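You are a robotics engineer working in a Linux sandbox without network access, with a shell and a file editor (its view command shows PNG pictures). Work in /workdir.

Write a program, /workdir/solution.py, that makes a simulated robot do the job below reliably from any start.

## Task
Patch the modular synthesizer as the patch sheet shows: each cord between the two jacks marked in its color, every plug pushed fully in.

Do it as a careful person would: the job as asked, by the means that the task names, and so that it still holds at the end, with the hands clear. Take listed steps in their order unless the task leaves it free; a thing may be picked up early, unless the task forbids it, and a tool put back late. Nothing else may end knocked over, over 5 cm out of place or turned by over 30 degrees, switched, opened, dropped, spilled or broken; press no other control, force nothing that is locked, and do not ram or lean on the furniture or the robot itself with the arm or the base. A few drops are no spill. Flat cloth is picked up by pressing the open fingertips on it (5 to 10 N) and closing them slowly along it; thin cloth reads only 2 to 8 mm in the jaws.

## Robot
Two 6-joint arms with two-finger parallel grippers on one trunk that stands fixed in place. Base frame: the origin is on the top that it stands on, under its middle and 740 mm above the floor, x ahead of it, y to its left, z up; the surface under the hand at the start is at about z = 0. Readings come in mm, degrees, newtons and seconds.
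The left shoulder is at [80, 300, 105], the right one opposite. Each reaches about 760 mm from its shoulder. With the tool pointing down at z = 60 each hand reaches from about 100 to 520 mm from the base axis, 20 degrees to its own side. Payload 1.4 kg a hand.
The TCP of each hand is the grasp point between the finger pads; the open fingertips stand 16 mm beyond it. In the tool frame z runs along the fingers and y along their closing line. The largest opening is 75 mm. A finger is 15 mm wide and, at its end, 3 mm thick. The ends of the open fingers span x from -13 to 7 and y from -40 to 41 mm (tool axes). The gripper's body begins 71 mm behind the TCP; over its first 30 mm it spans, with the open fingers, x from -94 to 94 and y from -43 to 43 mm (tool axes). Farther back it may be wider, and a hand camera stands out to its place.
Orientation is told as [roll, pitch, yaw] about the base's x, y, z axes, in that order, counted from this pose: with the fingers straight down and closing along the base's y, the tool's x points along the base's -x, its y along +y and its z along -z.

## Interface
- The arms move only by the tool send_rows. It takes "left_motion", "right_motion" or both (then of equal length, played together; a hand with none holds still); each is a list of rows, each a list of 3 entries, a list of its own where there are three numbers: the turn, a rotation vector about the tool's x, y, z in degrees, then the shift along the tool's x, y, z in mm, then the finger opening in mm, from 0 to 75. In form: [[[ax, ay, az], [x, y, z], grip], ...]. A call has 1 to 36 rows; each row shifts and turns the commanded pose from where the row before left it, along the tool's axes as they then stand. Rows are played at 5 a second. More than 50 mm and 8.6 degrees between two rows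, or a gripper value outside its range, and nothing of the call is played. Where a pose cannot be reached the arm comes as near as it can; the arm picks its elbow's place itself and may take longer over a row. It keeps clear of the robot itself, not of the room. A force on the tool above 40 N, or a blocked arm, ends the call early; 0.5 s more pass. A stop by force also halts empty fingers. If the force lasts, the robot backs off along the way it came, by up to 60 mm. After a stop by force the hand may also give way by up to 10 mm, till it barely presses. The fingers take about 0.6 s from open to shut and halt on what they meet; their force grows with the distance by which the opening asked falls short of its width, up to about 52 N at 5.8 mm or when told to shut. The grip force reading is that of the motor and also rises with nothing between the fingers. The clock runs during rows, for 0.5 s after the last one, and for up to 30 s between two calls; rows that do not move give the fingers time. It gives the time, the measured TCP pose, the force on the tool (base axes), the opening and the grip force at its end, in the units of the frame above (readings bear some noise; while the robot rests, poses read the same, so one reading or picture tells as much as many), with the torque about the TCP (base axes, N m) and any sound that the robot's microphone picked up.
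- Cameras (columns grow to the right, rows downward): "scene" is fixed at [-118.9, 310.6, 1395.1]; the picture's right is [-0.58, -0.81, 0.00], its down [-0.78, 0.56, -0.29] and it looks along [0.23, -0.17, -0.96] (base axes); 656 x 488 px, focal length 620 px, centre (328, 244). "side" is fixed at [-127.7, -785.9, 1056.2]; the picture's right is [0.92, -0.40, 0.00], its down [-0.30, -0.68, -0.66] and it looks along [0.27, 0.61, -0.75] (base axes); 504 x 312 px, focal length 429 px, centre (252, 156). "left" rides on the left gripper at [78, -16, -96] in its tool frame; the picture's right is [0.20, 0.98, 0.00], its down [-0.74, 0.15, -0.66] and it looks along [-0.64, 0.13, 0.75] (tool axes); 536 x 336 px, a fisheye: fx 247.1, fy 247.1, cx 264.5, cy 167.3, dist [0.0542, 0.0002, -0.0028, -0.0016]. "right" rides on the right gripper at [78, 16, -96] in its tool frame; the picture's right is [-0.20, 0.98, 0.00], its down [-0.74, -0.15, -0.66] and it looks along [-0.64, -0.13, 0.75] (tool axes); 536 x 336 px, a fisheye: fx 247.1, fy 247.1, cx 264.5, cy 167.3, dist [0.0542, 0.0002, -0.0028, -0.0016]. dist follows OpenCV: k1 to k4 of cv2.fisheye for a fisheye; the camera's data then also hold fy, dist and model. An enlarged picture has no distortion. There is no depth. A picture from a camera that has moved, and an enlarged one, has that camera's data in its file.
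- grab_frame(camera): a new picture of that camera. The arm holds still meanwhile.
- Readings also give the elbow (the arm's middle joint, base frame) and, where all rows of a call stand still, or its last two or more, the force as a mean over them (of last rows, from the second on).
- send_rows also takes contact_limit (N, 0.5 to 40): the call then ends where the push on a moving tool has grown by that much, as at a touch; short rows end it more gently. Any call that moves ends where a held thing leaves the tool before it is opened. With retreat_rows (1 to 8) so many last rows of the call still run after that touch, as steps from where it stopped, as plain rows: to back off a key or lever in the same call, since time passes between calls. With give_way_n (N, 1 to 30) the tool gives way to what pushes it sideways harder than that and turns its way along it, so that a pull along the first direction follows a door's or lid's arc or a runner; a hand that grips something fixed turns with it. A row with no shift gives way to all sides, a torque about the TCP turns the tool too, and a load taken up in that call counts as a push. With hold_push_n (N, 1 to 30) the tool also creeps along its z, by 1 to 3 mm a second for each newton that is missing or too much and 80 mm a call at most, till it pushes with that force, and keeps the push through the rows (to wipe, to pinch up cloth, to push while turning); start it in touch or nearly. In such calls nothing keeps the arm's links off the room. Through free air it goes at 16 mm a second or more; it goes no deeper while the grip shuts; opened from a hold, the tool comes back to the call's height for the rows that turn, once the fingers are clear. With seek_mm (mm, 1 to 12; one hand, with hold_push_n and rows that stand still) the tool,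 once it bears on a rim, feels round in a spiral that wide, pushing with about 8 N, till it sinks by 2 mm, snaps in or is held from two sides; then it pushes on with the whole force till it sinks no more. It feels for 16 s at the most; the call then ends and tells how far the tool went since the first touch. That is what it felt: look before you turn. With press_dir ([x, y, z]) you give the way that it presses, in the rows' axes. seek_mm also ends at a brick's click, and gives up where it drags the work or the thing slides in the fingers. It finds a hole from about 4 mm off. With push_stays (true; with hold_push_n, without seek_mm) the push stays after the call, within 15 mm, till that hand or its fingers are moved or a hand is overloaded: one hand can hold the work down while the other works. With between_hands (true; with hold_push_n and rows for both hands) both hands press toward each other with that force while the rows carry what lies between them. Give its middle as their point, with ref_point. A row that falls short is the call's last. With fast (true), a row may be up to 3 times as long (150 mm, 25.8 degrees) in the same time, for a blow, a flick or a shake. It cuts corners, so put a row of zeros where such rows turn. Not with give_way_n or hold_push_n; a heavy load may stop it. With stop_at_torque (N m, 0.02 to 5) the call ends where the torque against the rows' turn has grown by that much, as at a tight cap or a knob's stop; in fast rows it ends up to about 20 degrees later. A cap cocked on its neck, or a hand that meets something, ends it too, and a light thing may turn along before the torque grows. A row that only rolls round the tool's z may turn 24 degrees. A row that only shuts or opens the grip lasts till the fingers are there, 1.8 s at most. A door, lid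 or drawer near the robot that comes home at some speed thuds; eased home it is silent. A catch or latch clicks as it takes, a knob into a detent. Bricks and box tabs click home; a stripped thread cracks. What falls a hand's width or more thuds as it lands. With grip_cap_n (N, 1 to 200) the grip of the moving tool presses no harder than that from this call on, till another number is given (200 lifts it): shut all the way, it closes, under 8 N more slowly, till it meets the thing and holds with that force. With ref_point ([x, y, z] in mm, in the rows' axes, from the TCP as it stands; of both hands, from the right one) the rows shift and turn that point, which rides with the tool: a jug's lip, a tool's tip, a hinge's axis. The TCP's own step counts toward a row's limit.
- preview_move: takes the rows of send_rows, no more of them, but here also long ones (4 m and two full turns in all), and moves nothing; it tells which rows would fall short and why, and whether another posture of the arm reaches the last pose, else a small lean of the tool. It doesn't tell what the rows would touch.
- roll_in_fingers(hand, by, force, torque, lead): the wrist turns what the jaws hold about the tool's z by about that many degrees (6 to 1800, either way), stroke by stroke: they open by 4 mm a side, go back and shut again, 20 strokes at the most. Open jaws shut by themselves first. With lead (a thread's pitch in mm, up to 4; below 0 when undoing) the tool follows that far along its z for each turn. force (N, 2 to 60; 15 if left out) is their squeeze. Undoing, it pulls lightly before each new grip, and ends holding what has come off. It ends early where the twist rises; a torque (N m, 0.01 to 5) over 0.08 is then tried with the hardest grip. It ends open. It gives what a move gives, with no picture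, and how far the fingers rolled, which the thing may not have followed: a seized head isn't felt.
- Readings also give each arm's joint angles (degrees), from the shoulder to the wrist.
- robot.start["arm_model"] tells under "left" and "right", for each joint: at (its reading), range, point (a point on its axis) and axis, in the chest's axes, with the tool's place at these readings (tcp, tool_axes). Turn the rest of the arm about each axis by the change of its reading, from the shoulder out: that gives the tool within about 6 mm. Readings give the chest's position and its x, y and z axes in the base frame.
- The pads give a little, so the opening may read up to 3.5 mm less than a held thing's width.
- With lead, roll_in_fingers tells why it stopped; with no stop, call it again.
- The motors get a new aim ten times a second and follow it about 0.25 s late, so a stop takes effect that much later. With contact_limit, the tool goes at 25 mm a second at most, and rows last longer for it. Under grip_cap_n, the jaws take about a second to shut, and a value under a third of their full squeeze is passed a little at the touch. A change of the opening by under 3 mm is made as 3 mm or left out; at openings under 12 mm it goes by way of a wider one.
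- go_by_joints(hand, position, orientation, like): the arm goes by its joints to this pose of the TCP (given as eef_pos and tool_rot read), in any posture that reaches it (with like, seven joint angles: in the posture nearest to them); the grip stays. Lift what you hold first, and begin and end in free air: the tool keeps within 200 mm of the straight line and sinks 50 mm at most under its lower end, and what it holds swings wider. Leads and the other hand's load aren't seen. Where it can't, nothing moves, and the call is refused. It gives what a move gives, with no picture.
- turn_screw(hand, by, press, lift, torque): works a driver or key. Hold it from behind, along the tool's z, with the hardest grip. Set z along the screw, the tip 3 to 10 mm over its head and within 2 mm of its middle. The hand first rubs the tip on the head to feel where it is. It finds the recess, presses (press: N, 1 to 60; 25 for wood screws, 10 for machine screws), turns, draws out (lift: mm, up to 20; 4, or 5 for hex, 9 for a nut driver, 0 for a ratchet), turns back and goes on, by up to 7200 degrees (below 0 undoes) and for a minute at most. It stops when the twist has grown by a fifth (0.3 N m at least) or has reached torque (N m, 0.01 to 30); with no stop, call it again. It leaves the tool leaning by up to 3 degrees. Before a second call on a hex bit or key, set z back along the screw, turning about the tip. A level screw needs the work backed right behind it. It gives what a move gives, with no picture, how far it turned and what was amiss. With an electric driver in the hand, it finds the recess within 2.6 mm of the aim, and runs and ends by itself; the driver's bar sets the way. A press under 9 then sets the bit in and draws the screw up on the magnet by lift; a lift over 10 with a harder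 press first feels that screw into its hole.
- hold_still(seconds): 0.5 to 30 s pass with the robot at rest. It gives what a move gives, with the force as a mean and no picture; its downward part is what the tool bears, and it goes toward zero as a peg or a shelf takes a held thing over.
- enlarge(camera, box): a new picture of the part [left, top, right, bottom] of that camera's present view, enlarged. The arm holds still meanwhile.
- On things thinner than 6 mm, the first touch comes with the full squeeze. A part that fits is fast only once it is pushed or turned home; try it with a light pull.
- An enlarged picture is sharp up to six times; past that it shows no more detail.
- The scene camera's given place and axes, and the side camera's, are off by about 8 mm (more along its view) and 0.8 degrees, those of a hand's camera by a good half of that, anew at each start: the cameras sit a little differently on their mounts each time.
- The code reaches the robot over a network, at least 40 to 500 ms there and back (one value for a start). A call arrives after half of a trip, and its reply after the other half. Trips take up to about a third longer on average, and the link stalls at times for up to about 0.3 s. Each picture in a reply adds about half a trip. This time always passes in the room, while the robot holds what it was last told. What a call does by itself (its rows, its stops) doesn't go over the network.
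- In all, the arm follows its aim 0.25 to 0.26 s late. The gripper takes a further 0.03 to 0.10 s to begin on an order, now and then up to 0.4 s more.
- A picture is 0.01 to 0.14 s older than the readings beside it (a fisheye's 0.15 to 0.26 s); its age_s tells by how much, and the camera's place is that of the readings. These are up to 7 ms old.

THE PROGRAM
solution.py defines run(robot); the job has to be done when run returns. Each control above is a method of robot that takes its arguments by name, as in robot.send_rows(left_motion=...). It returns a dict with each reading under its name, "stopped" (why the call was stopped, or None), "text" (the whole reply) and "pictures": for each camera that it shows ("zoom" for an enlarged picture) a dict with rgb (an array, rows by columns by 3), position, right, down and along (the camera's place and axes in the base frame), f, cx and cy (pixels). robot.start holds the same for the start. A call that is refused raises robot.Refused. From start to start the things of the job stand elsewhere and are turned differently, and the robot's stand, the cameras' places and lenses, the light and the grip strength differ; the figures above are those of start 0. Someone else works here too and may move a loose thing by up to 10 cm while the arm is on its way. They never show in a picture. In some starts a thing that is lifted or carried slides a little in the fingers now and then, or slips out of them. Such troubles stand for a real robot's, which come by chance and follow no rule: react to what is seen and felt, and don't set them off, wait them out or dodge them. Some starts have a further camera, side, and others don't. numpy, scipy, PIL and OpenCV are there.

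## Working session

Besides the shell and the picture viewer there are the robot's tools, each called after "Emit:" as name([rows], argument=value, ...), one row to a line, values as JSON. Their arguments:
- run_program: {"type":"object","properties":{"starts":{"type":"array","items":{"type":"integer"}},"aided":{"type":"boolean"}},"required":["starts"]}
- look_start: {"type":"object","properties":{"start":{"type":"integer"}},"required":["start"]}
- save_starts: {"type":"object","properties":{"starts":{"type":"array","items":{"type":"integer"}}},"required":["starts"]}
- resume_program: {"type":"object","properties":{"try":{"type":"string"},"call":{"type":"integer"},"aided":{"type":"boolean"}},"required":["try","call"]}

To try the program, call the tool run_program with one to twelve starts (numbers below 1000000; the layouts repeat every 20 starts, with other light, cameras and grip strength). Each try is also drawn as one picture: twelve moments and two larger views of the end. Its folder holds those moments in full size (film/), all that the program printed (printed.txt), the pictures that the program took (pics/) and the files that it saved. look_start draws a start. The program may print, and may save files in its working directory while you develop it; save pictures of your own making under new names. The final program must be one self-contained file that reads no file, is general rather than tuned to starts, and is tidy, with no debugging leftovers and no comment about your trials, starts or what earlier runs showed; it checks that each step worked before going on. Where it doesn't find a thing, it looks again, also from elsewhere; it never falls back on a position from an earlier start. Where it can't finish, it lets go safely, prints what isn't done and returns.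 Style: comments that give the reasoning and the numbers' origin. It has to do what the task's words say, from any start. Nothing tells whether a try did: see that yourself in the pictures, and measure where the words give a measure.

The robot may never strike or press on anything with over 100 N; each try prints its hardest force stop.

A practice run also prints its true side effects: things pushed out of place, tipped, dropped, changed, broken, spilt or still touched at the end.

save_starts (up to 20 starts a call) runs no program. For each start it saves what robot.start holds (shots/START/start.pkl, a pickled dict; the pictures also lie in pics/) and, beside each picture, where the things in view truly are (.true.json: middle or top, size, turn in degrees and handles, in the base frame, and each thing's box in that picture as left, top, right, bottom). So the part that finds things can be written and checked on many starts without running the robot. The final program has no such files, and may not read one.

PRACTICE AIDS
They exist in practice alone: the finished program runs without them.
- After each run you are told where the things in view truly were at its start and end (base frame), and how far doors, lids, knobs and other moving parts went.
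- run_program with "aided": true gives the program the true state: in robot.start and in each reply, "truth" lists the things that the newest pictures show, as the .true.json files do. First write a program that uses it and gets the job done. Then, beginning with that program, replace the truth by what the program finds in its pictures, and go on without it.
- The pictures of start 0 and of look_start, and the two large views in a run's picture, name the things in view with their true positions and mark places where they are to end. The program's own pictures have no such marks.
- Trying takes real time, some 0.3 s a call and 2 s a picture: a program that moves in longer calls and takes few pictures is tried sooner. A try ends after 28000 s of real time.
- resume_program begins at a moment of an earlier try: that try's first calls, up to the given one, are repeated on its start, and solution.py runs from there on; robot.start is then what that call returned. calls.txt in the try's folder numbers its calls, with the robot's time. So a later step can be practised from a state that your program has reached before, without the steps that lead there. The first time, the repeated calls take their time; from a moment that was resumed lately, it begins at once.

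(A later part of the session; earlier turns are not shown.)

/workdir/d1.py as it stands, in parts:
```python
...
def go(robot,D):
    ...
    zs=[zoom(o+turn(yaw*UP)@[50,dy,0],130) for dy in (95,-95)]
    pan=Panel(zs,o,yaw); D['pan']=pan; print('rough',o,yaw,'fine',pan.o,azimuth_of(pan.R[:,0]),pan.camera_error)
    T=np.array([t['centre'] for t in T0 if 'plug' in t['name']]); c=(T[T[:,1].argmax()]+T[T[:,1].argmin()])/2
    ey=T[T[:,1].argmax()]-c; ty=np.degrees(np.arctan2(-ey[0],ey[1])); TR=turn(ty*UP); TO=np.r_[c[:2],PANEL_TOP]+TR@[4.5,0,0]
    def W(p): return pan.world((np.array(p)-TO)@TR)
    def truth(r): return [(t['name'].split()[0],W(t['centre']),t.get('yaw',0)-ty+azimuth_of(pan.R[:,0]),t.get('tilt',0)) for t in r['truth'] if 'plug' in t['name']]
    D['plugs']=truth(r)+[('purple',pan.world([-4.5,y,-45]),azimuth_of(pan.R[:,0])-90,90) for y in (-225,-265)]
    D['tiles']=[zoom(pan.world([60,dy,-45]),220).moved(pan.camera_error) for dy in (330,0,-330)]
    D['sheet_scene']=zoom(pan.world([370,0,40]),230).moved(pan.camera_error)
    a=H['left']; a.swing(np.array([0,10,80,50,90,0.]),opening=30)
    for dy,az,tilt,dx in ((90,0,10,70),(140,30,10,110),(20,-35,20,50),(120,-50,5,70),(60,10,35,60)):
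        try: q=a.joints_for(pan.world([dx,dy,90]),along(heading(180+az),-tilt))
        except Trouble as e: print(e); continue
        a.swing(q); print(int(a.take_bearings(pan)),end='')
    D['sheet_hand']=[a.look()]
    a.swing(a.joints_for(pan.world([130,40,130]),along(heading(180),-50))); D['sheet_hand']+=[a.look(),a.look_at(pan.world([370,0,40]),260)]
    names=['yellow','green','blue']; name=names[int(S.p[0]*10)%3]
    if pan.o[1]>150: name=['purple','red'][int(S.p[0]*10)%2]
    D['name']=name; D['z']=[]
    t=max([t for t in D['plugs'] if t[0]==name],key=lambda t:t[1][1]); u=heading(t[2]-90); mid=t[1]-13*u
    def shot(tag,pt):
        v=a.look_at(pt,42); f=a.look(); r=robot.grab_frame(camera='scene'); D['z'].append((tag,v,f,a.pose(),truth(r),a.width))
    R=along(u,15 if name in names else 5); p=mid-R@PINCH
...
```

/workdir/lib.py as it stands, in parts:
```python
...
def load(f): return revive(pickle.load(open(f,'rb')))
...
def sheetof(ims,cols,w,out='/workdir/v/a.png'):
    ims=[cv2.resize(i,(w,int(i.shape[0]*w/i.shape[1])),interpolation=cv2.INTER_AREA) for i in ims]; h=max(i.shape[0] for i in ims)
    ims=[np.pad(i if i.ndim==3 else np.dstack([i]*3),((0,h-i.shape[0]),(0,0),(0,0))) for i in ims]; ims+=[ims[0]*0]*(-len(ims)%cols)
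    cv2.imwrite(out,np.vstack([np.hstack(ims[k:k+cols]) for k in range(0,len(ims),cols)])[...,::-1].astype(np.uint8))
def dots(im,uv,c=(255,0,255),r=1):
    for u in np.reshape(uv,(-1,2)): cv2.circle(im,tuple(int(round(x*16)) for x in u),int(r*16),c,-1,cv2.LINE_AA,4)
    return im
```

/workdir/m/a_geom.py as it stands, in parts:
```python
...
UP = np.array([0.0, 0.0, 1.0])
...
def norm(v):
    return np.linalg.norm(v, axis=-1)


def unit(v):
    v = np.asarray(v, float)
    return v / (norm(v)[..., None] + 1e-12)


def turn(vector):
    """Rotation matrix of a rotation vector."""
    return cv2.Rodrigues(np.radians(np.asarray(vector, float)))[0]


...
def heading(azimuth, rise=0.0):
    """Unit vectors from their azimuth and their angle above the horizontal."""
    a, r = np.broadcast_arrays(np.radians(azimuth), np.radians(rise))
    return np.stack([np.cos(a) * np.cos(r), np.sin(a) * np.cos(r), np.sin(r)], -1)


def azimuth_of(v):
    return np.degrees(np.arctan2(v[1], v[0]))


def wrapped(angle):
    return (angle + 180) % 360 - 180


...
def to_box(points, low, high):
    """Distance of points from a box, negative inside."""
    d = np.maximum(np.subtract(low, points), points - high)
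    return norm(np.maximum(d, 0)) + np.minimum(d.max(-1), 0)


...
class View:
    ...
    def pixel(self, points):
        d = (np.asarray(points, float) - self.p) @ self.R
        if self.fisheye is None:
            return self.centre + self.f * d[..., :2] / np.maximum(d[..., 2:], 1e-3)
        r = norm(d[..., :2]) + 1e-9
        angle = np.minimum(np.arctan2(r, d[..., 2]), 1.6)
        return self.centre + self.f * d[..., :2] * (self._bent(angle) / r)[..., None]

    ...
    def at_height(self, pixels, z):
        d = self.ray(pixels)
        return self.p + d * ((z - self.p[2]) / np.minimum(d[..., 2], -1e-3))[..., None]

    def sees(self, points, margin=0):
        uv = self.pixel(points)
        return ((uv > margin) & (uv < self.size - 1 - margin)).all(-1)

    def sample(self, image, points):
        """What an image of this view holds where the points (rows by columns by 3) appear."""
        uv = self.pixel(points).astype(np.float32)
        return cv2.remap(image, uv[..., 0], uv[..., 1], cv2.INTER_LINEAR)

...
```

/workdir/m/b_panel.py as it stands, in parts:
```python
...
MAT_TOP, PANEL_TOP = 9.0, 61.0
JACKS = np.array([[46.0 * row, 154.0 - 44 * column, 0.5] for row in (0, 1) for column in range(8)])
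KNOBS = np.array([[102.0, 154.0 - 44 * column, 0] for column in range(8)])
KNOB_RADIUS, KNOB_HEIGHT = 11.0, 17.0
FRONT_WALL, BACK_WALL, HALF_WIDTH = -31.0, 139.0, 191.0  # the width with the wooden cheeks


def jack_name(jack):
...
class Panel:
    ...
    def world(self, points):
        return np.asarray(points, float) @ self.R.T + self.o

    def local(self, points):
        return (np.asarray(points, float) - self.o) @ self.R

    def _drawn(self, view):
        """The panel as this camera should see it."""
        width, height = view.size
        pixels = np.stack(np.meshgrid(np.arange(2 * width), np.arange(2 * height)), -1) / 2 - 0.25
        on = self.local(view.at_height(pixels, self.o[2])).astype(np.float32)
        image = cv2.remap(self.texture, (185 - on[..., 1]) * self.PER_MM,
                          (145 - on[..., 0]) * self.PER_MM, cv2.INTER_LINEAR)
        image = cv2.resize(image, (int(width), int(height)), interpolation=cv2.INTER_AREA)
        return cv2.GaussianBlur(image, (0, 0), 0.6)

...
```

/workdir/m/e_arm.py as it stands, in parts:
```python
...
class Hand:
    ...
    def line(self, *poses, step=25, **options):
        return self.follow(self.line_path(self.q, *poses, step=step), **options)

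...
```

View /workdir/v/a.png

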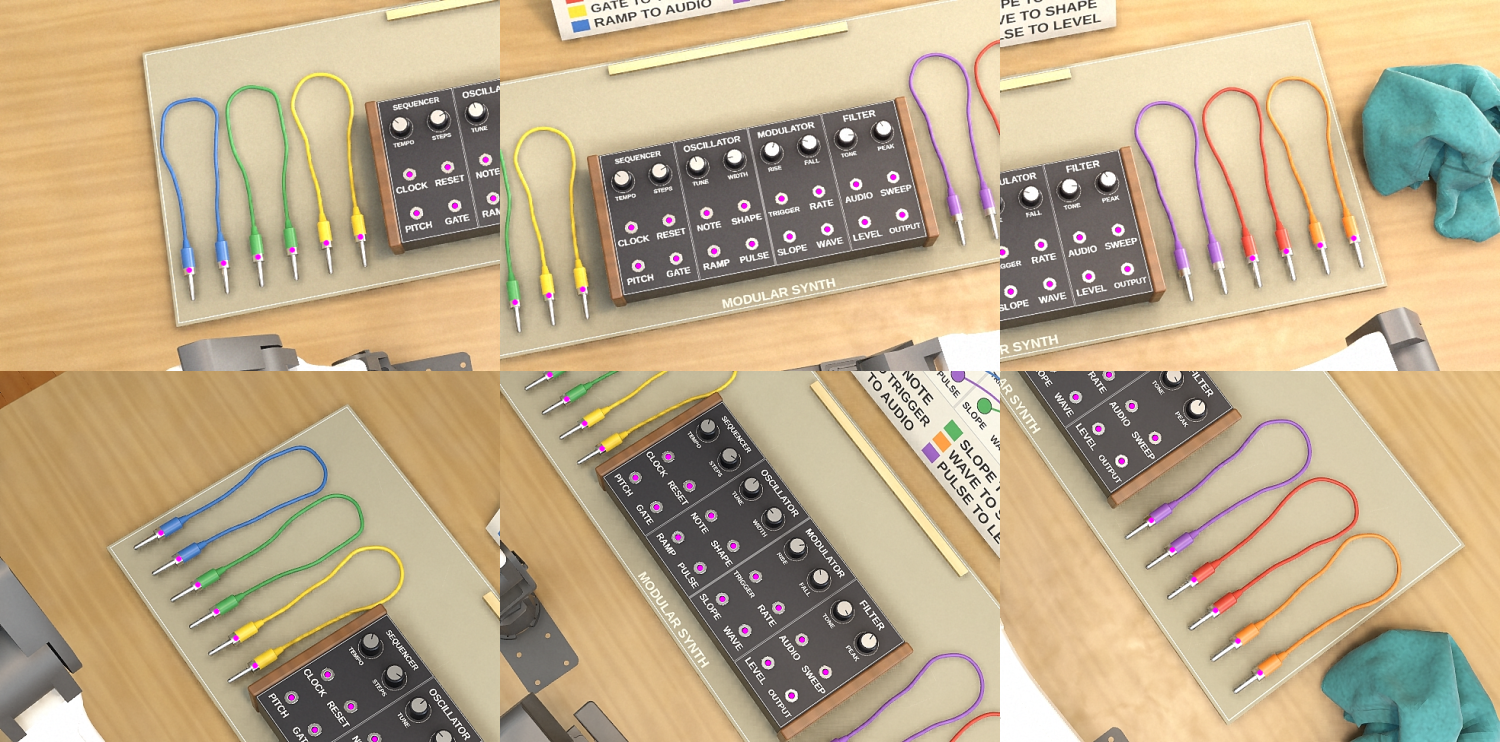

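```bash
cd /workdir; cat > t.py <<'E'
from lib import *
ims=[]
for f in ('012_start1','013_start45','013_start88','013_start155'):
    D=load(f'runs/{f}/data.pkl'); Z={z[0]:z for z in D['z']}
    for k in ('over','held','up','up2','hover','in'): ims.append(Z[k][1].rgb)
sheetof(ims,6,260)
D=load('runs/012_start1/data.pkl'); v=D['z'][0][1]; t=max([t for t in D['plugs'] if t[0]==D['name']],key=lambda t:t[1][1]); u=heading(t[2]-90)
n=unit(np.cross(u,t[1]-v.p)); s,r=np.meshgrid(np.arange(-5,85,1/16),np.arange(-12,12,1/16))
im=v.sample(v.rgb,t[1]+(36-s)[...,None]*u+r[...,None]*n); print(np.degrees(np.arccos(unit(t[1]-v.p)@u)))
for x in range(0,90,5): cv2.line(im,(x*16,0),(x*16,25),(0,0,0)); cv2.putText(im,str(x-5),(x*16,40),0,.5,(0,0,0))
for y in range(-10,11): cv2.line(im,(0,192+y*16),(10 if y%5 else 30,192+y*16),(0,0,0))
a=cv2.imread('v/a.png'); cv2.imwrite('v/a.png',np.vstack([a,np.pad(im[...,::-1],((0,0),(0,a.shape[1]-im.shape[1]),(0,0)))]))
E
python3 t.py
```

```text
103.91960132437298
```

View /workdir/v/a.png

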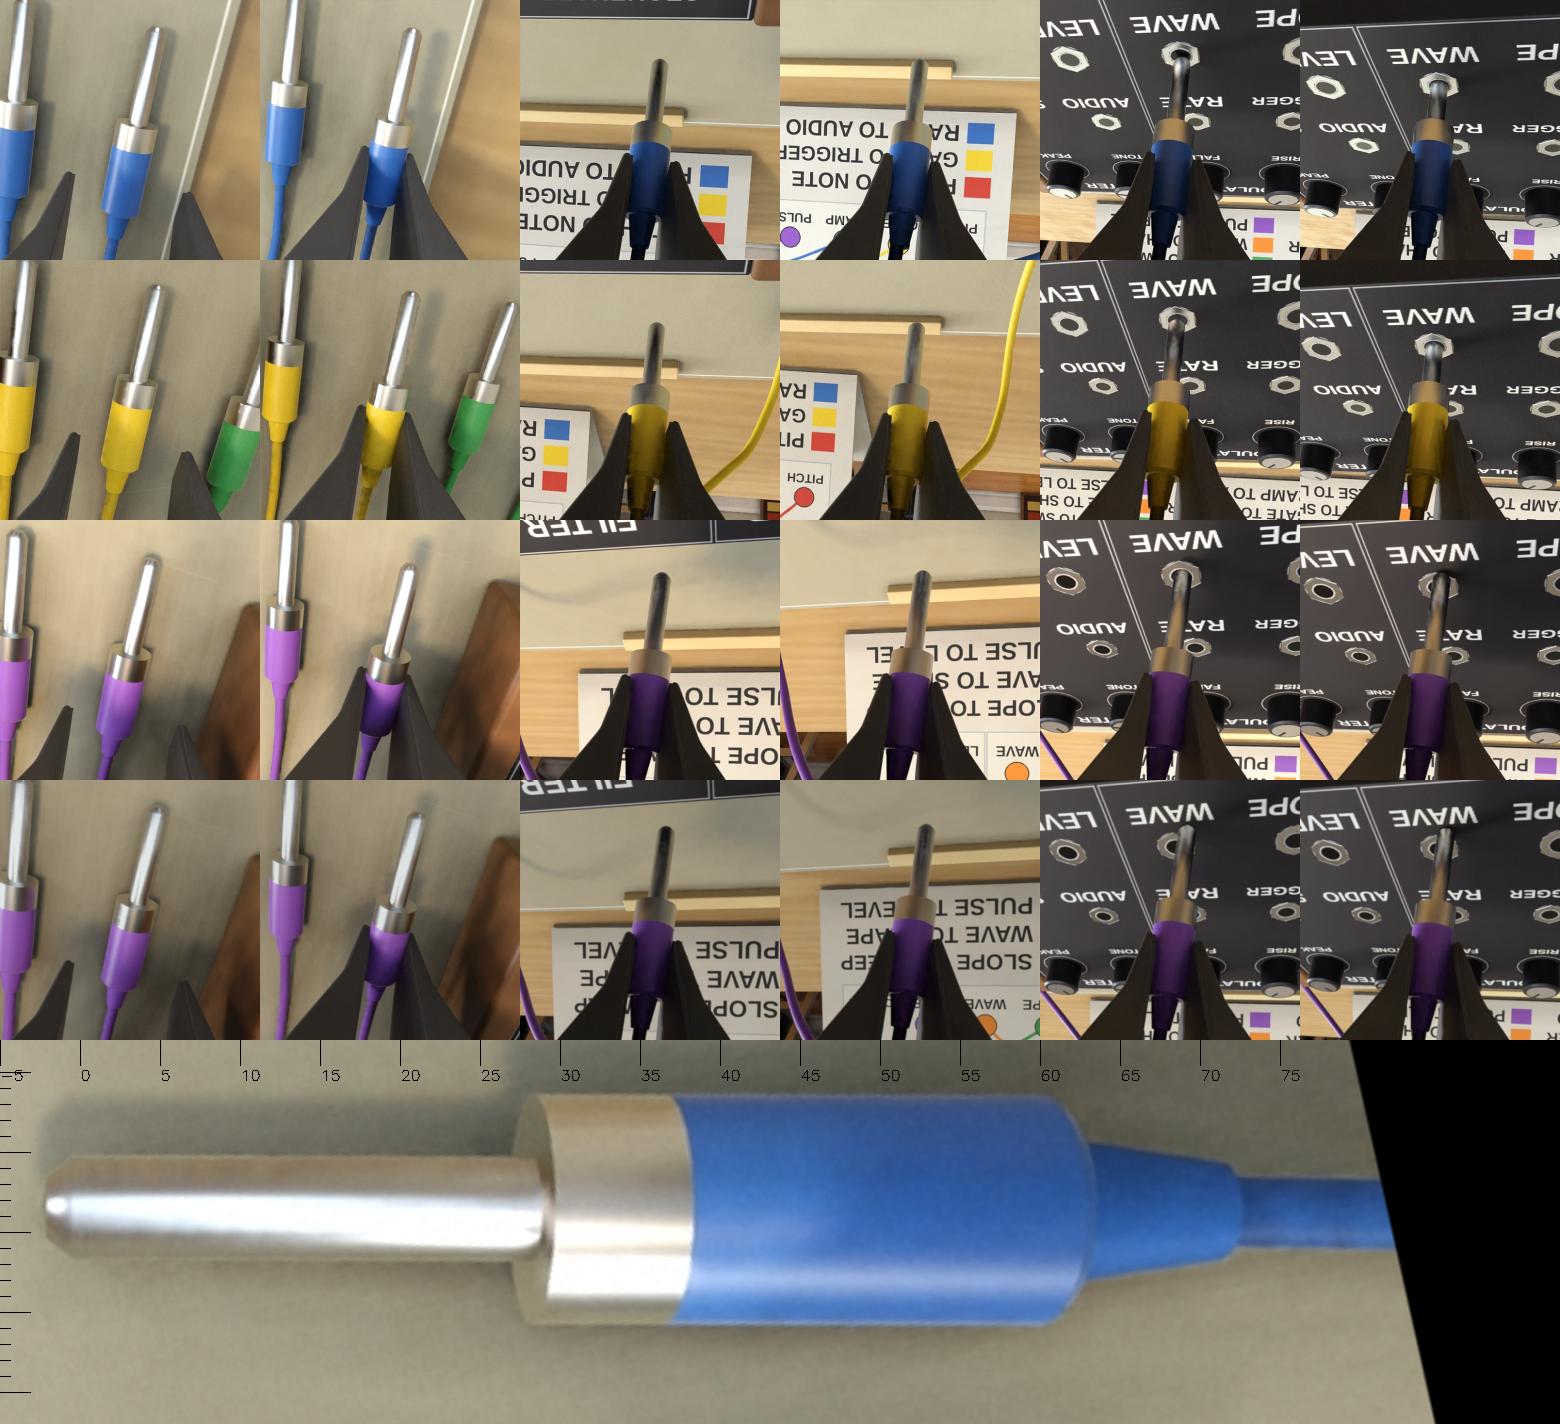

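```bash
cd /workdir; cat > m/c_plug.py <<'E'
# ------------------------------------------------------------------------------------ the plugs
# A quarter-inch plug, measured from its tip: the shaft, a metal collar, the coloured barrel and
# a tapered strain relief. Collar and barrel are equally thick.

COLLAR, BARREL, MIDDLE, RELIEF, PLUG_END = 30.0, 38.5, 50.0, 61.0, 72.0
SHAFT_RADIUS, BARREL_RADIUS = 3.175, 7.0
# Each colour's range of hue, and the saturation that the beige mat itself shows in that range.
COLOURS = {'red': (-15, 11, 0.1), 'orange': (19, 35, 0.3), 'yellow': (42, 66, 0.25),
           'green': (90, 155, 0.1), 'blue': (200, 240, 0.1), 'purple': (255, 310, 0.1)}


def colourfulness(rgb, colour):
    """How strongly each pixel shows this colour, from 0 to about 0.7."""
    low, high, floor = COLOURS[colour]
    hue, saturation, value = cv2.split(cv2.cvtColor(rgb.astype(np.float32), cv2.COLOR_RGB2HSV))
    beyond = np.abs(wrapped(hue - (low + high) / 2)) - (high - low) / 2
    saturation = saturation * value / (value + 12)  # the hue of a nearly black pixel is noise
    return np.clip(1 - beyond / 6, 0, 1) * np.maximum(saturation - floor, 0)


@dataclass
class Plug:
    colour: str
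    middle: np.ndarray  # of the barrel
    way: np.ndarray  # unit vector toward the tip
    score: float = 0.0

    def at(self, from_tip):
        return self.middle + np.multiply.outer(MIDDLE - np.asarray(from_tip, float), self.way)

    def seen_from(self, p, R):
        return Plug(self.colour, (self.middle - p) @ R, self.way @ R, self.score)

    def carried_by(self, p, R):
        return Plug(self.colour, p + R @ self.middle, R @ self.way, self.score)


def outline():
    """The plug's edges in pieces of five points, and whether each piece bounds the colour.

    A point is: distance from the tip, offset to the side, offset toward the camera, the same for
    an end face (whose far rim is the outline if it is turned to the camera), offset along the
    picture of the axis; then the outward direction, as to the side and along the axis.
    """
    pieces, t = [], np.linspace(0, 1, 5)

    def add(coloured, *columns):
        pieces.append((np.stack(np.broadcast_arrays(*columns), -1), coloured))

    for side in (-1, 1):
        for start in (3, 12, 21):
            add(False, start + 7 * t, side * SHAFT_RADIUS, 0, 0, 0, side, 0)
        add(False, COLLAR + 1 + 6 * t, side * BARREL_RADIUS, 0, 0, 0, side, 0)
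        for start in (BARREL + 1, MIDDLE):
            add(True, start + 10 * t, side * BARREL_RADIUS, 0, 0, 0, side, 0)
        angle = side * np.radians(40 * t)
        add(False, SHAFT_RADIUS, SHAFT_RADIUS * np.sin(angle), 0, 0, SHAFT_RADIUS * np.cos(angle),
            np.sin(angle), np.cos(angle))
        for start in (5, 35):
            angle = side * np.radians(start + 25 * t)
            add(True, BARREL, BARREL_RADIUS * np.sin(angle), BARREL_RADIUS * np.cos(angle),
                0, 0, 0, 1)
        angle = side * np.radians(42 + 22 * t)
        across, depth = BARREL_RADIUS * np.sin(angle), BARREL_RADIUS * np.cos(angle)
        add(False, COLLAR, across, 0, depth, 0, 0, 1)
        add(True, RELIEF, across, 0, -depth, 0, 0, -1)
    return np.concatenate([p for p, _ in pieces]), np.array([c for _, c in pieces])


OUTLINE, COLOURED = outline()


def outline_points(view, middles, ways):
    """The outline's points and outward directions for many poses of a plug."""
    sight = unit(middles - view.p)
    facing = np.sum(sight * ways, -1, keepdims=True)
    side = unit(np.cross(ways, sight))
    near, along = unit(facing * ways - sight), unit(ways - facing * sight)
    directions = np.stack([ways, side, near, near * np.sign(facing), along], 1)
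    offsets = np.c_[MIDDLE - OUTLINE[:, 0], OUTLINE[:, 1:5]]
    return middles[:, None] + offsets @ directions, OUTLINE[:, 5:] @ np.stack([side, along], 1)


def edge_strengths(view, colour, middles, ways, width):
    """For many poses, the contrast across each piece of the outline, width mm to either side."""
    blur = round(max(0.6, 0.6 * width * view.f / norm(middles[0] - view.p)), 1)
    if (colour, blur) not in view.maps:
        # The logarithm makes an edge in the gripper's shadow count as much as one in the light.
        layers = np.dstack([colourfulness(view.rgb, colour), np.log(view.rgb + 20.0) / 3])
        view.maps[colour, blur] = cv2.GaussianBlur(layers.astype(np.float32), (0, 0), blur)
    points, outward = outline_points(view, middles, ways)
    inside, outside = points - width * outward, points + width * outward
    step = view.sample(view.maps[colour, blur], inside) - view.sample(view.maps[colour, blur],
                                                                     outside)
    step = step * (view.sees(inside) & view.sees(outside))[..., None]
    step = step.reshape(len(middles), -1, 5, 4).mean(2)
    return np.where(COLOURED, step[..., 0], norm(step[..., 1:]))


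def outline_score(strengths, metal):
    """Roots keep a single strong edge from outvoting many weak ones."""
    roots = np.sign(strengths) * np.sqrt(np.abs(strengths) + 0.01) - 0.1
    return np.average(roots, -1, np.where(COLOURED, 1, metal))


def fit_plug(views, guess, side, spread, widths):
    """The pose near a guess whose outline fits the views best, by ever narrower random trials.

    spread is how far the guess may be off: in mm along the plug, toward side and across both,
    then in degrees toward side and across. widths go from coarse to fine.
    """
    side = unit(side - guess.way * (side @ guess.way))
    frame = np.array([guess.way, side, np.cross(guess.way, side)])
    rng, spread = np.random.default_rng(0), np.array(spread, float)
    mean, scatter = np.zeros(5), np.eye(5)
    for width in np.repeat(widths, 3):
        trials = rng.multivariate_normal(mean, scatter, 400)
        x = trials * spread
        middles, ways = guess.middle + x[:, :3] @ frame, heading(x[:, 3], x[:, 4]) @ frame
        # At a coarse width the shaft's reflections would mislead, so the colour leads there.
        scores = np.mean([outline_score(edge_strengths(view, guess.colour, middles, ways, width),
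                                        0.4 if width > 1 else 1.0) for view in views], 0)
        order = np.argsort(0.004 * (trials ** 2).sum(1) - scores)[:30]
        mean = trials[order[:12]].mean(0)
        scatter = 1.5 * np.cov(trials[order].T) + np.diag(np.minimum(
            0.25 * width * np.array([1, 1, 1, 2, 2]) / spread, 0.5) ** 2)
    best = order[:12]
    return Plug(guess.colour, middles[best].mean(0), unit(ways[best].mean(0)), scores[order[0]])


E
cat > t.py <<'E'
from lib import *
ims=[]
def draw(v,p):
    return dots(v.rgb.copy(),v.pixel(outline_points(v,p.middle[None],p.way[None])[0]),r=2)
for f in ('012_start1','013_start45','013_start88','013_start155'):
    D=load(f'runs/{f}/data.pkl'); Z={z[0]:z for z in D['z']}; c=D['name']
    t=max([t for t in D['plugs'] if t[0]==c],key=lambda t:t[1][1]); u=heading(t[2]-90)
    t0=time.time(); g=Plug(c,t[1]-14*u+[3,-3,0],heading(t[2]-82)); p=fit_plug([Z['over'][1]],g,np.cross(UP,u),[5,5,2,10,3],(3,1.5,.8,.4,.25))
    print(f,c,'over',p.at(36)-t[1],round(wrapped(azimuth_of(p.way)-t[2]+90),1),round(np.degrees(p.way[2]),1),round(p.score,2),round(time.time()-t0,2)); ims.append(draw(Z['over'][1],p))
    for k in ('held','up','up2','hover','in'):
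        _,v,_,(P,R),T,w=Z[k]; g=Plug(c,np.array([-3,0,10.]),heading(0,15 if k=='held' else 65)).carried_by(P,R)
        p=fit_plug([v],g,R[:,1],[4,1.2,3,2,12],(3,1.5,.8,.4,.25)); l=p.seen_from(P,R); ims.append(draw(v,p))
        t=min(T,key=lambda t:norm(t[1]-P))
        print('  ',k,l.middle,'rel %.1f y %.1f'%(np.degrees(np.arctan2(l.way[2],l.way[0])),np.degrees(l.way[1])),'tip',l.at(0),round(p.score,2),'tilt %.1f'%np.degrees(np.arccos(-p.way[2])),(p.at(36)-t[1],t[3]) if norm(t[1]-P)<40 else '',D['pan'].local(p.at(0))-JACKS[5] if k in('hover','in') else '')
sheetof(ims,6,260)
E
python3 t.py
```

```text
012_start1 blue over [-2.2  1.2  2. ] -0.6 -1.8 0.29 0.5
   held [-6.4  1.9 15.5] rel 27.0 y 0.9 tip [38.1  2.7 38.2] 0.28 tilt 77.8 (array([ 0.1,  2.7, -5.8]), 90) 
   up [-3.8  0.2 13.3] rel 61.0 y 0.0 tip [20.5  0.2 57. ] 0.25 tilt 3.3 (array([-1.5,  0.7,  0.4]), 4) 
   up2 [-5.9  0.3 16.7] rel 60.4 y 0.1 tip [18.8  0.4 60.2] 0.25 tilt 4.6 (array([ 2.1,  0.1, -1.6]), 5) 
   hover [-3.1  0.2 12.8] rel 61.3 y 0.2 tip [21.   0.4 56.6] 0.3 tilt 1.1 (array([-3.3,  0.6,  1.9]), 0) [-2.   0.6  2.4]
   in [-2.1  0.2 12.4] rel 71.9 y 1.9 tip [13.4  1.9 59.9] 0.25 tilt 11.9 (array([-1.5,  0.3,  1.9]), 0) [ 6.3 -1.1 -9.8]
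013_start45 yellow over [-3.4  1.   0.7] -2.3 -2.2 0.26 0.36
   held [-2.  -0.3  8.6] rel 16.8 y 0.3 tip [45.9 -0.  23.1] 0.24 tilt 87.7 (array([-2.4,  0.3,  1.2]), 89) 
   up [-3.9 -0.6 11.3] rel 63.1 y 0.1 tip [18.8 -0.6 55.9] 0.23 tilt 1.2 (array([-2.3,  0.5, -0. ]), 2) 
   up2 [-3.8 -0.4 11.4] rel 63.4 y 0.2 tip [18.6 -0.3 56.1] 0.23 tilt 1.6 (array([-2.1,  0.3,  0.2]), 2) 
   hover [-2.1 -0.8 10.2] rel 69.6 y -1.2 tip [15.3 -1.8 57.1] 0.22 tilt 6.7 (array([-1.5,  0.2,  0.2]), 0) [ 0.7 -1.5  2.9]
   in [-1.3 -0.7  9.5] rel 72.3 y 0.7 tip [13.9 -0.  57.2] 0.26 tilt 9.9 (array([-2.1,  0.6,  0.7]), 0) [  4.4  -0.7 -10.2]
013_start88 purple over [ 0.6  0.4 -0. ] -1.8 -1.9 0.26 0.49
   held [-9.   1.6 13.9] rel 6.3 y -1.2 tip [40.7  0.5 19.4] 0.24 tilt 88.3  
   up [-5.6 -0.3  9.1] rel 50.2 y 0.2 tip [26.4 -0.1 47.6] 0.27 tilt 13.9 (array([-0.2, -0. ,  1. ]), 14) 
   up2 [-5.6 -0.2  9. ] rel 50.2 y 0.0 tip [26.5 -0.2 47.4] 0.25 tilt 15.3 (array([0.9, 0.4, 0.2]), 15) 
   hover [-3.5 -0.5  6.7] rel 45.4 y -0.6 tip [31.6 -1.  42.3] 0.3 tilt 17.7  [-13.7   3.5   6.6]
   in [-5.  -0.3  8.4] rel 48.5 y -0.2 tip [28.1 -0.5 45.8] 0.28 tilt 13.8  [-9.   3.1 -0.8]
013_start155 purple over [-3.1  0.7 -0.6] -0.2 -1.8 0.26 0.49
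   held [-5.1  1.8 14.5] rel 9.8 y 1.0 tip [44.1  2.7 23.1] 0.23 tilt 84.4  
   up [-4.   1.  14.6] rel 52.1 y 0.5 tip [26.8  1.4 54.1] 0.26 tilt 12.2  
   up2 [-4.1  1.1 14.8] rel 51.8 y 0.1 tip [26.8  1.2 54.1] 0.26 tilt 13.7  
   hover [-3.8  1.  13.5] rel 52.1 y 0.0 tip [27.   1.  52.9] 0.3 tilt 11.4  [-10.7   6.3   1.1]
   in [-4.1  1.  14.1] rel 52.0 y 0.3 tip [26.7  1.2 53.4] 0.3 tilt 10.1  [-8.6  4.6 -2.4]
```

View /workdir/v/a.png

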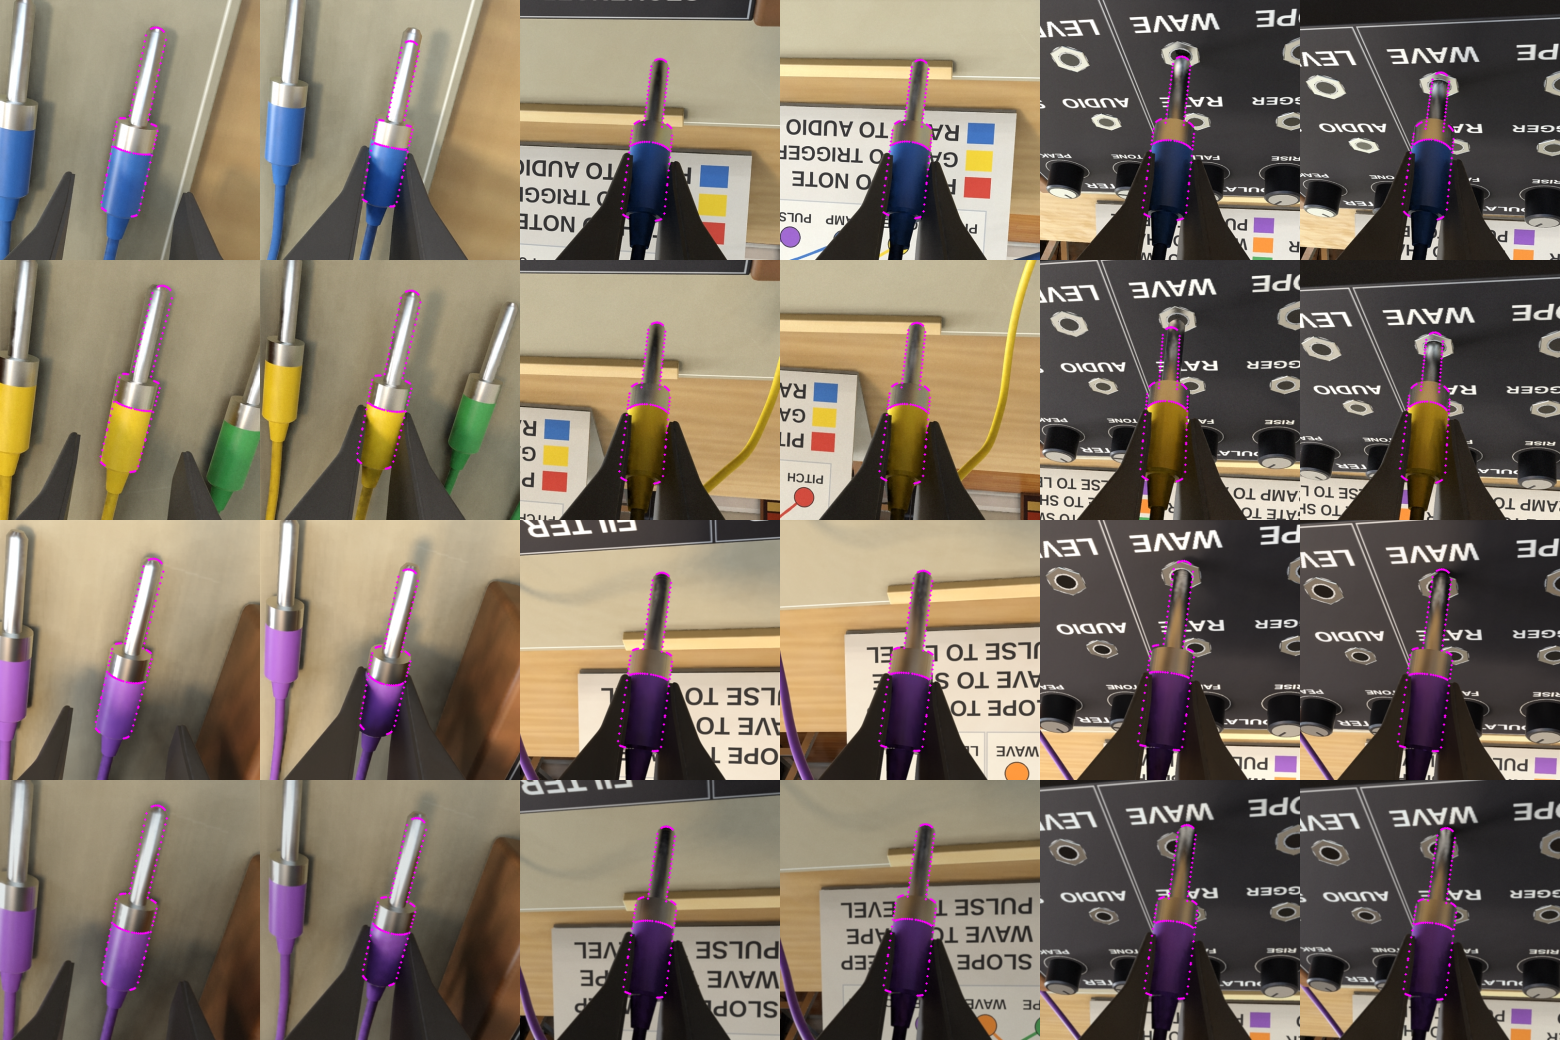

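```bash
cd /workdir; cat >> m/c_plug.py <<'E'
def lying_plugs(view, colour, panel, most=5):
    """Plugs of a colour that may lie in a view of the mat, however they are turned."""
    per_mm = view.f / norm(view.at_height(view.size / 2, MAT_TOP) - view.p)
    tint = colourfulness(view.rgb, colour)
    # A barrel is a spot of colour that is wider than the cord and narrower than the table.
    disc = cv2.getStructuringElement(cv2.MORPH_ELLIPSE, (int(3.2 * per_mm) * 2 + 1,) * 2)
    spots = cv2.GaussianBlur(cv2.morphologyEx(tint, cv2.MORPH_OPEN, disc), (0, 0), 4 * per_mm)
    spots -= cv2.GaussianBlur(spots, (0, 0), 12 * per_mm)
    peaks = np.argwhere((spots == cv2.dilate(spots, disc, iterations=3)) & (spots > 0.015))
    ways, found = heading(np.arange(0, 360, 10)), []
    for row, column in sorted(peaks, key=lambda peak: -spots[tuple(peak)]):
        middle = view.at_height([column, row], PANEL_TOP + BARREL_RADIUS)
        if panel.distance(middle) > BARREL_RADIUS + 3:
            middle = view.at_height([column, row], MAT_TOP + BARREL_RADIUS)
        if len(found) == most or panel.local(middle)[0] > MAT_BACK + 30:  # the sheet has spots too
            continue
        scores = outline_score(edge_strengths(view, colour, middle + 2 * ways, ways, 2.5), 0.7)
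        guesses = [ways[scores.argmax()] * sign for sign in (1, -1)]
        found.append(max((fit_plug([view], Plug(colour, middle + 2 * way, way), np.cross(UP, way),
                                   [3, 2, 1, 10, 10], (2, 1), 150) for way in guesses),
                         key=lambda plug: plug.score))
    return found


E
python3 - <<'E'
s=open('/workdir/m/c_plug.py').read()
s=s.replace("def fit_plug(views, guess, side, spread, widths):","def fit_plug(views, guess, side, spread, widths, tries=600):").replace("scatter, 400)","scatter, tries)").replace("- scores)[:30]","- scores)[:tries // 10]").replace("order[:12]","order[:tries // 30]")
open('/workdir/m/c_plug.py','w').write(s)
s=open('/workdir/m/b_panel.py').read()
s=s.replace('''wooden cheeks
''','''wooden cheeks
MAT_FRONT, MAT_BACK, MAT_HALF_WIDTH = -75.0, 260.0, 455.0
''')
s=s.replace('''    def _drawn(''','''    def distance(self, points):
        """Of points from the case and its knobs."""
        on = self.local(points)
        case = to_box(on, [FRONT_WALL, -HALF_WIDTH, -PANEL_TOP], [BACK_WALL, HALF_WIDTH, 1])
        knobs = np.maximum(norm(on[..., None, :2] - KNOBS[:, :2]).min(-1) - KNOB_RADIUS,
                           on[..., 2] - KNOB_HEIGHT)
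        return np.minimum(case, knobs)

    def _drawn(''')
open('/workdir/m/b_panel.py','w').write(s)
E
cat > m/d_sheet.py <<'E'
# ------------------------------------------------------------------------------------ the sheet
# It leans back by 30 degrees behind the mat and draws the sixteen jacks as the panel has them:
# a coloured disc where a plug belongs, else a small dark dot. Places as measured on it, from the
# middle of the front row's drawing, with their heights over the table.

SHEET_DOTS = np.array([[25.0 * row, 168.0 - 48 * column, 103.0 + 43 * row]
                       for row in (0, 1) for column in range(8)])


def read_sheet(view, panel):
    """{colour: [jack, jack]} and where the sheet stands, or None if this view doesn't tell."""
    per_mm = view.f / norm(panel.world([370, 0, 60]) - view.p)
    image = view.rgb.astype(np.float32)
    paper = cv2.morphologyEx(image, cv2.MORPH_CLOSE, np.ones((int(24 * per_mm) | 1,) * 2))
    ink = (1 - (image / (paper + 1)).min(2)) * (paper.min(2) > 0.6 * paper.max(2))
    spots = cv2.GaussianBlur(ink, (0, 0), 2.5 * per_mm) - cv2.GaussianBlur(ink, (0, 0), 9 * per_mm)

    def search(xs, ys, yaws):
        shifts = np.array([[x, y, -PANEL_TOP] for x in xs for y in ys])
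        best = -np.inf, None, None
        for yaw in yaws:
            dots = panel.world(shifts[:, None] + SHEET_DOTS @ turn(yaw * UP).T)
            # Every dot has to be there, so a strong one doesn't make up for a missing one.
            score = np.tanh(view.sample(spots, dots) / 0.2).mean(1)
            if score.max() > best[0]:
                best = score.max(), (*shifts[score.argmax(), :2], yaw), dots[score.argmax()]
        return best

    _, (x, y, yaw), _ = search(np.arange(280, 500, 4), np.arange(-260, 260, 4), range(-30, 31, 2))
    near = np.arange(-4, 4.1, 1)
    score, _, dots = search(x + near, y + near, yaw + near / 3)
    if score < 0.6 or not view.sees(dots, 3).all():
        return None
    # Within 4 mm of a dot's middle a disc is all colour, while a line drawn across is not.
    on_sheet = np.array([unit(dots[0] - dots[1]), unit(dots[8] - dots[0])])
    patches = dots[:, None] + np.mgrid[-4:5, -4:5].reshape(2, -1).T @ on_sheet
    tints = np.array([np.median(view.sample(colourfulness(view.rgb, colour), patches), 1)
                      for colour in COLOURS])
    patch = {}
    for jack in np.flatnonzero(tints.max(0) > 0.1):
        patch.setdefault(list(COLOURS)[tints[:, jack].argmax()], []).append(int(jack))
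    unused = np.delete(view.sample(image.max(2) / (paper.max(2) + 1), patches).min(1),
                       sum(patch.values(), []))
    if not patch or any(len(jacks) != 2 for jacks in patch.values()) or (unused > 0.6).any():
        return None
    return patch, dots


E
cat > t.py <<'E'
from lib import *
for f in sorted(glob.glob('runs/01[23]*/data.pkl')):
    D=load(f)
    if 'tiles' not in D: continue
    pan=D['pan']; t0=time.time()
    print(f[9:17],[(lambda r: r and (''.join(k[0]+str(v) for k,v in r[0].items()).replace(' ',''),pan.local(r[1][:8].mean(0))[:2].round()))(read_sheet(v,pan)) for v in (D['sheet_scene'],D['sheet_hand'][2])],round(time.time()-t0,1))
    for key,tk in (('tiles','plugs'),('tiles2','plugs2')):
        if key not in D: continue
        t0=time.time(); good=[];bad=[]
        for c in COLOURS:
            for v in D[key]:
                for p in lying_plugs(v,c,pan):
                    T=[t for t in D[tk]+D['plugs'][-2:] if t[0]==c and norm(t[1]-p.at(36))<12]
                    if T: good.append((p.score,norm(T[0][1]-p.at(36)),abs(wrapped(2*(azimuth_of(p.way)-T[0][2]+90))/2),c[0]))
                    else: bad.append((round(float(p.score),2),c[0],*pan.local(p.middle).astype(int).tolist()))
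        g=np.array([x[:3] for x in good]); print('  ',len(good),'score',np.sort(g[:,0])[:4]*100,'pos',np.sort(g[:,1])[-3:],'ang',np.sort(g[:,2])[-3:],'bad',sorted(bad)[::-1][:4],round(time.time()-t0,1))
E
python3 t.py
```

```text
start1/d [('r[0,10]y[1,12]b[2,14]p[3,6]g[4,15]o[5,11]', array([371.,  -9.])), None] 1.0
   13 score [19.1 22.8 28.1 28.9] pos [2.8 2.8 2.9] ang [3.8 4.6 7.1] bad [(0.26, 'p', 10, -265, -45), (0.25, 'p', 10, -225, -44), (0.25, 'p', 10, -265, -44), (0.25, 'p', 9, -225, -45)] 5.2
   11 score [22.5 22.7 28.5 30.4] pos [2.6 2.9 3.1] ang [3.4 3.7 3.7] bad [(0.28, 'b', 115, 243, -45), (0.27, 'b', 115, 243, -45), (0.26, 'p', 10, -265, -44), (0.25, 'p', 10, -225, -44)] 6.6
start155 [None, ('r[0,10]y[1,12]b[2,14]p[3,6]g[4,15]o[5,11]', array([359., -12.]))] 0.9
   33 score [14.7 27.  27.3 27.4] pos [2.6 2.7 4.1] ang [ 3.8  5.5 32.8] bad [(0.21, 'g', 8, 344, -44), (0.19, 'o', 70, 183, 6), (0.18, 'o', 88, 183, 6), (0.16, 'o', 129, 181, 7)] 5.4
   29 score [14.6 19.6 25.8 25.9] pos [9.6 9.8 9.8] ang [22.7 23.1 33.2] bad [(0.3, 'p', -16, -95, 6), (0.27, 'p', -17, -94, 6), (0.21, 'p', 111, -136, 7), (0.2, 'p', 14, -127, 7)] 5.8
start22/ [None, ('r[0,10]y[1,12]b[2,14]p[3,6]g[4,15]o[5,11]', array([362.,  18.]))] 1.0
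   27 score [13.  27.5 28.5 28.6] pos [3.1 3.4 5. ] ang [ 4.6  4.7 35.7] bad [(0.2, 'o', 1, 180, 6), (0.2, 'g', 13, 304, -45), (0.18, 'b', -187, -208, -45), (0.15, 'o', -104, 121, -45)] 6.1
start45/ [('r[0,10]y[1,12]b[2,14]p[3,6]g[4,15]o[5,11]', array([ 378., -137.])), ('r[0,10]y[1,12]b[2,14]p[3,6]g[4,15]o[5,11]', array([ 380., -133.]))] 1.0
   15 score [28.4 28.9 29.2 29.4] pos [3.1 3.2 3.4] ang [3.9 4.2 5. ] bad [(0.26, 'r', 10, -344, -44), (0.23, 'y', 11, 224, -45), (0.18, 'o', 127, 186, 6), (0.17, 'o', 128, 186, 7)] 6.1
   15 score [27.7 29.  29.2 29.2] pos [2.8 3.2 3.6] ang [3.7 4.6 4.6] bad [(0.27, 'r', 10, -344, -44), (0.24, 'y', 59, -65, 7), (0.23, 'y', 62, -62, 6), (0.23, 'y', 0, -67, 7)] 6.4
start88/ [('r[0,10]y[1,12]b[2,14]p[3,6]g[4,15]o[5,11]', array([369.,  12.])), ('r[0,10]y[1,12]b[2,14]p[3,6]g[4,15]o[5,11]', array([370.,  14.]))] 1.0
   19 score [25.  28.4 29.8 30.3] pos [3.  3.2 9.2] ang [5.8 5.9 6. ] bad [(0.2, 'o', 126, 178, 6), (0.19, 'o', 125, 180, 6), (0.19, 'o', 88, 182, 7), (0.19, 'o', 88, 182, 6)] 5.1
   17 score [28.8 29.7 30.  30.1] pos [3.  3.6 3.6] ang [5.8 6.4 6.5] bad [(0.37, 'p', 25, -75, 6), (0.33, 'p', 25, -75, 7), (0.3, 'p', 1, -236, -45), (0.21, 'p', 130, -140, 6)] 5.8
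```

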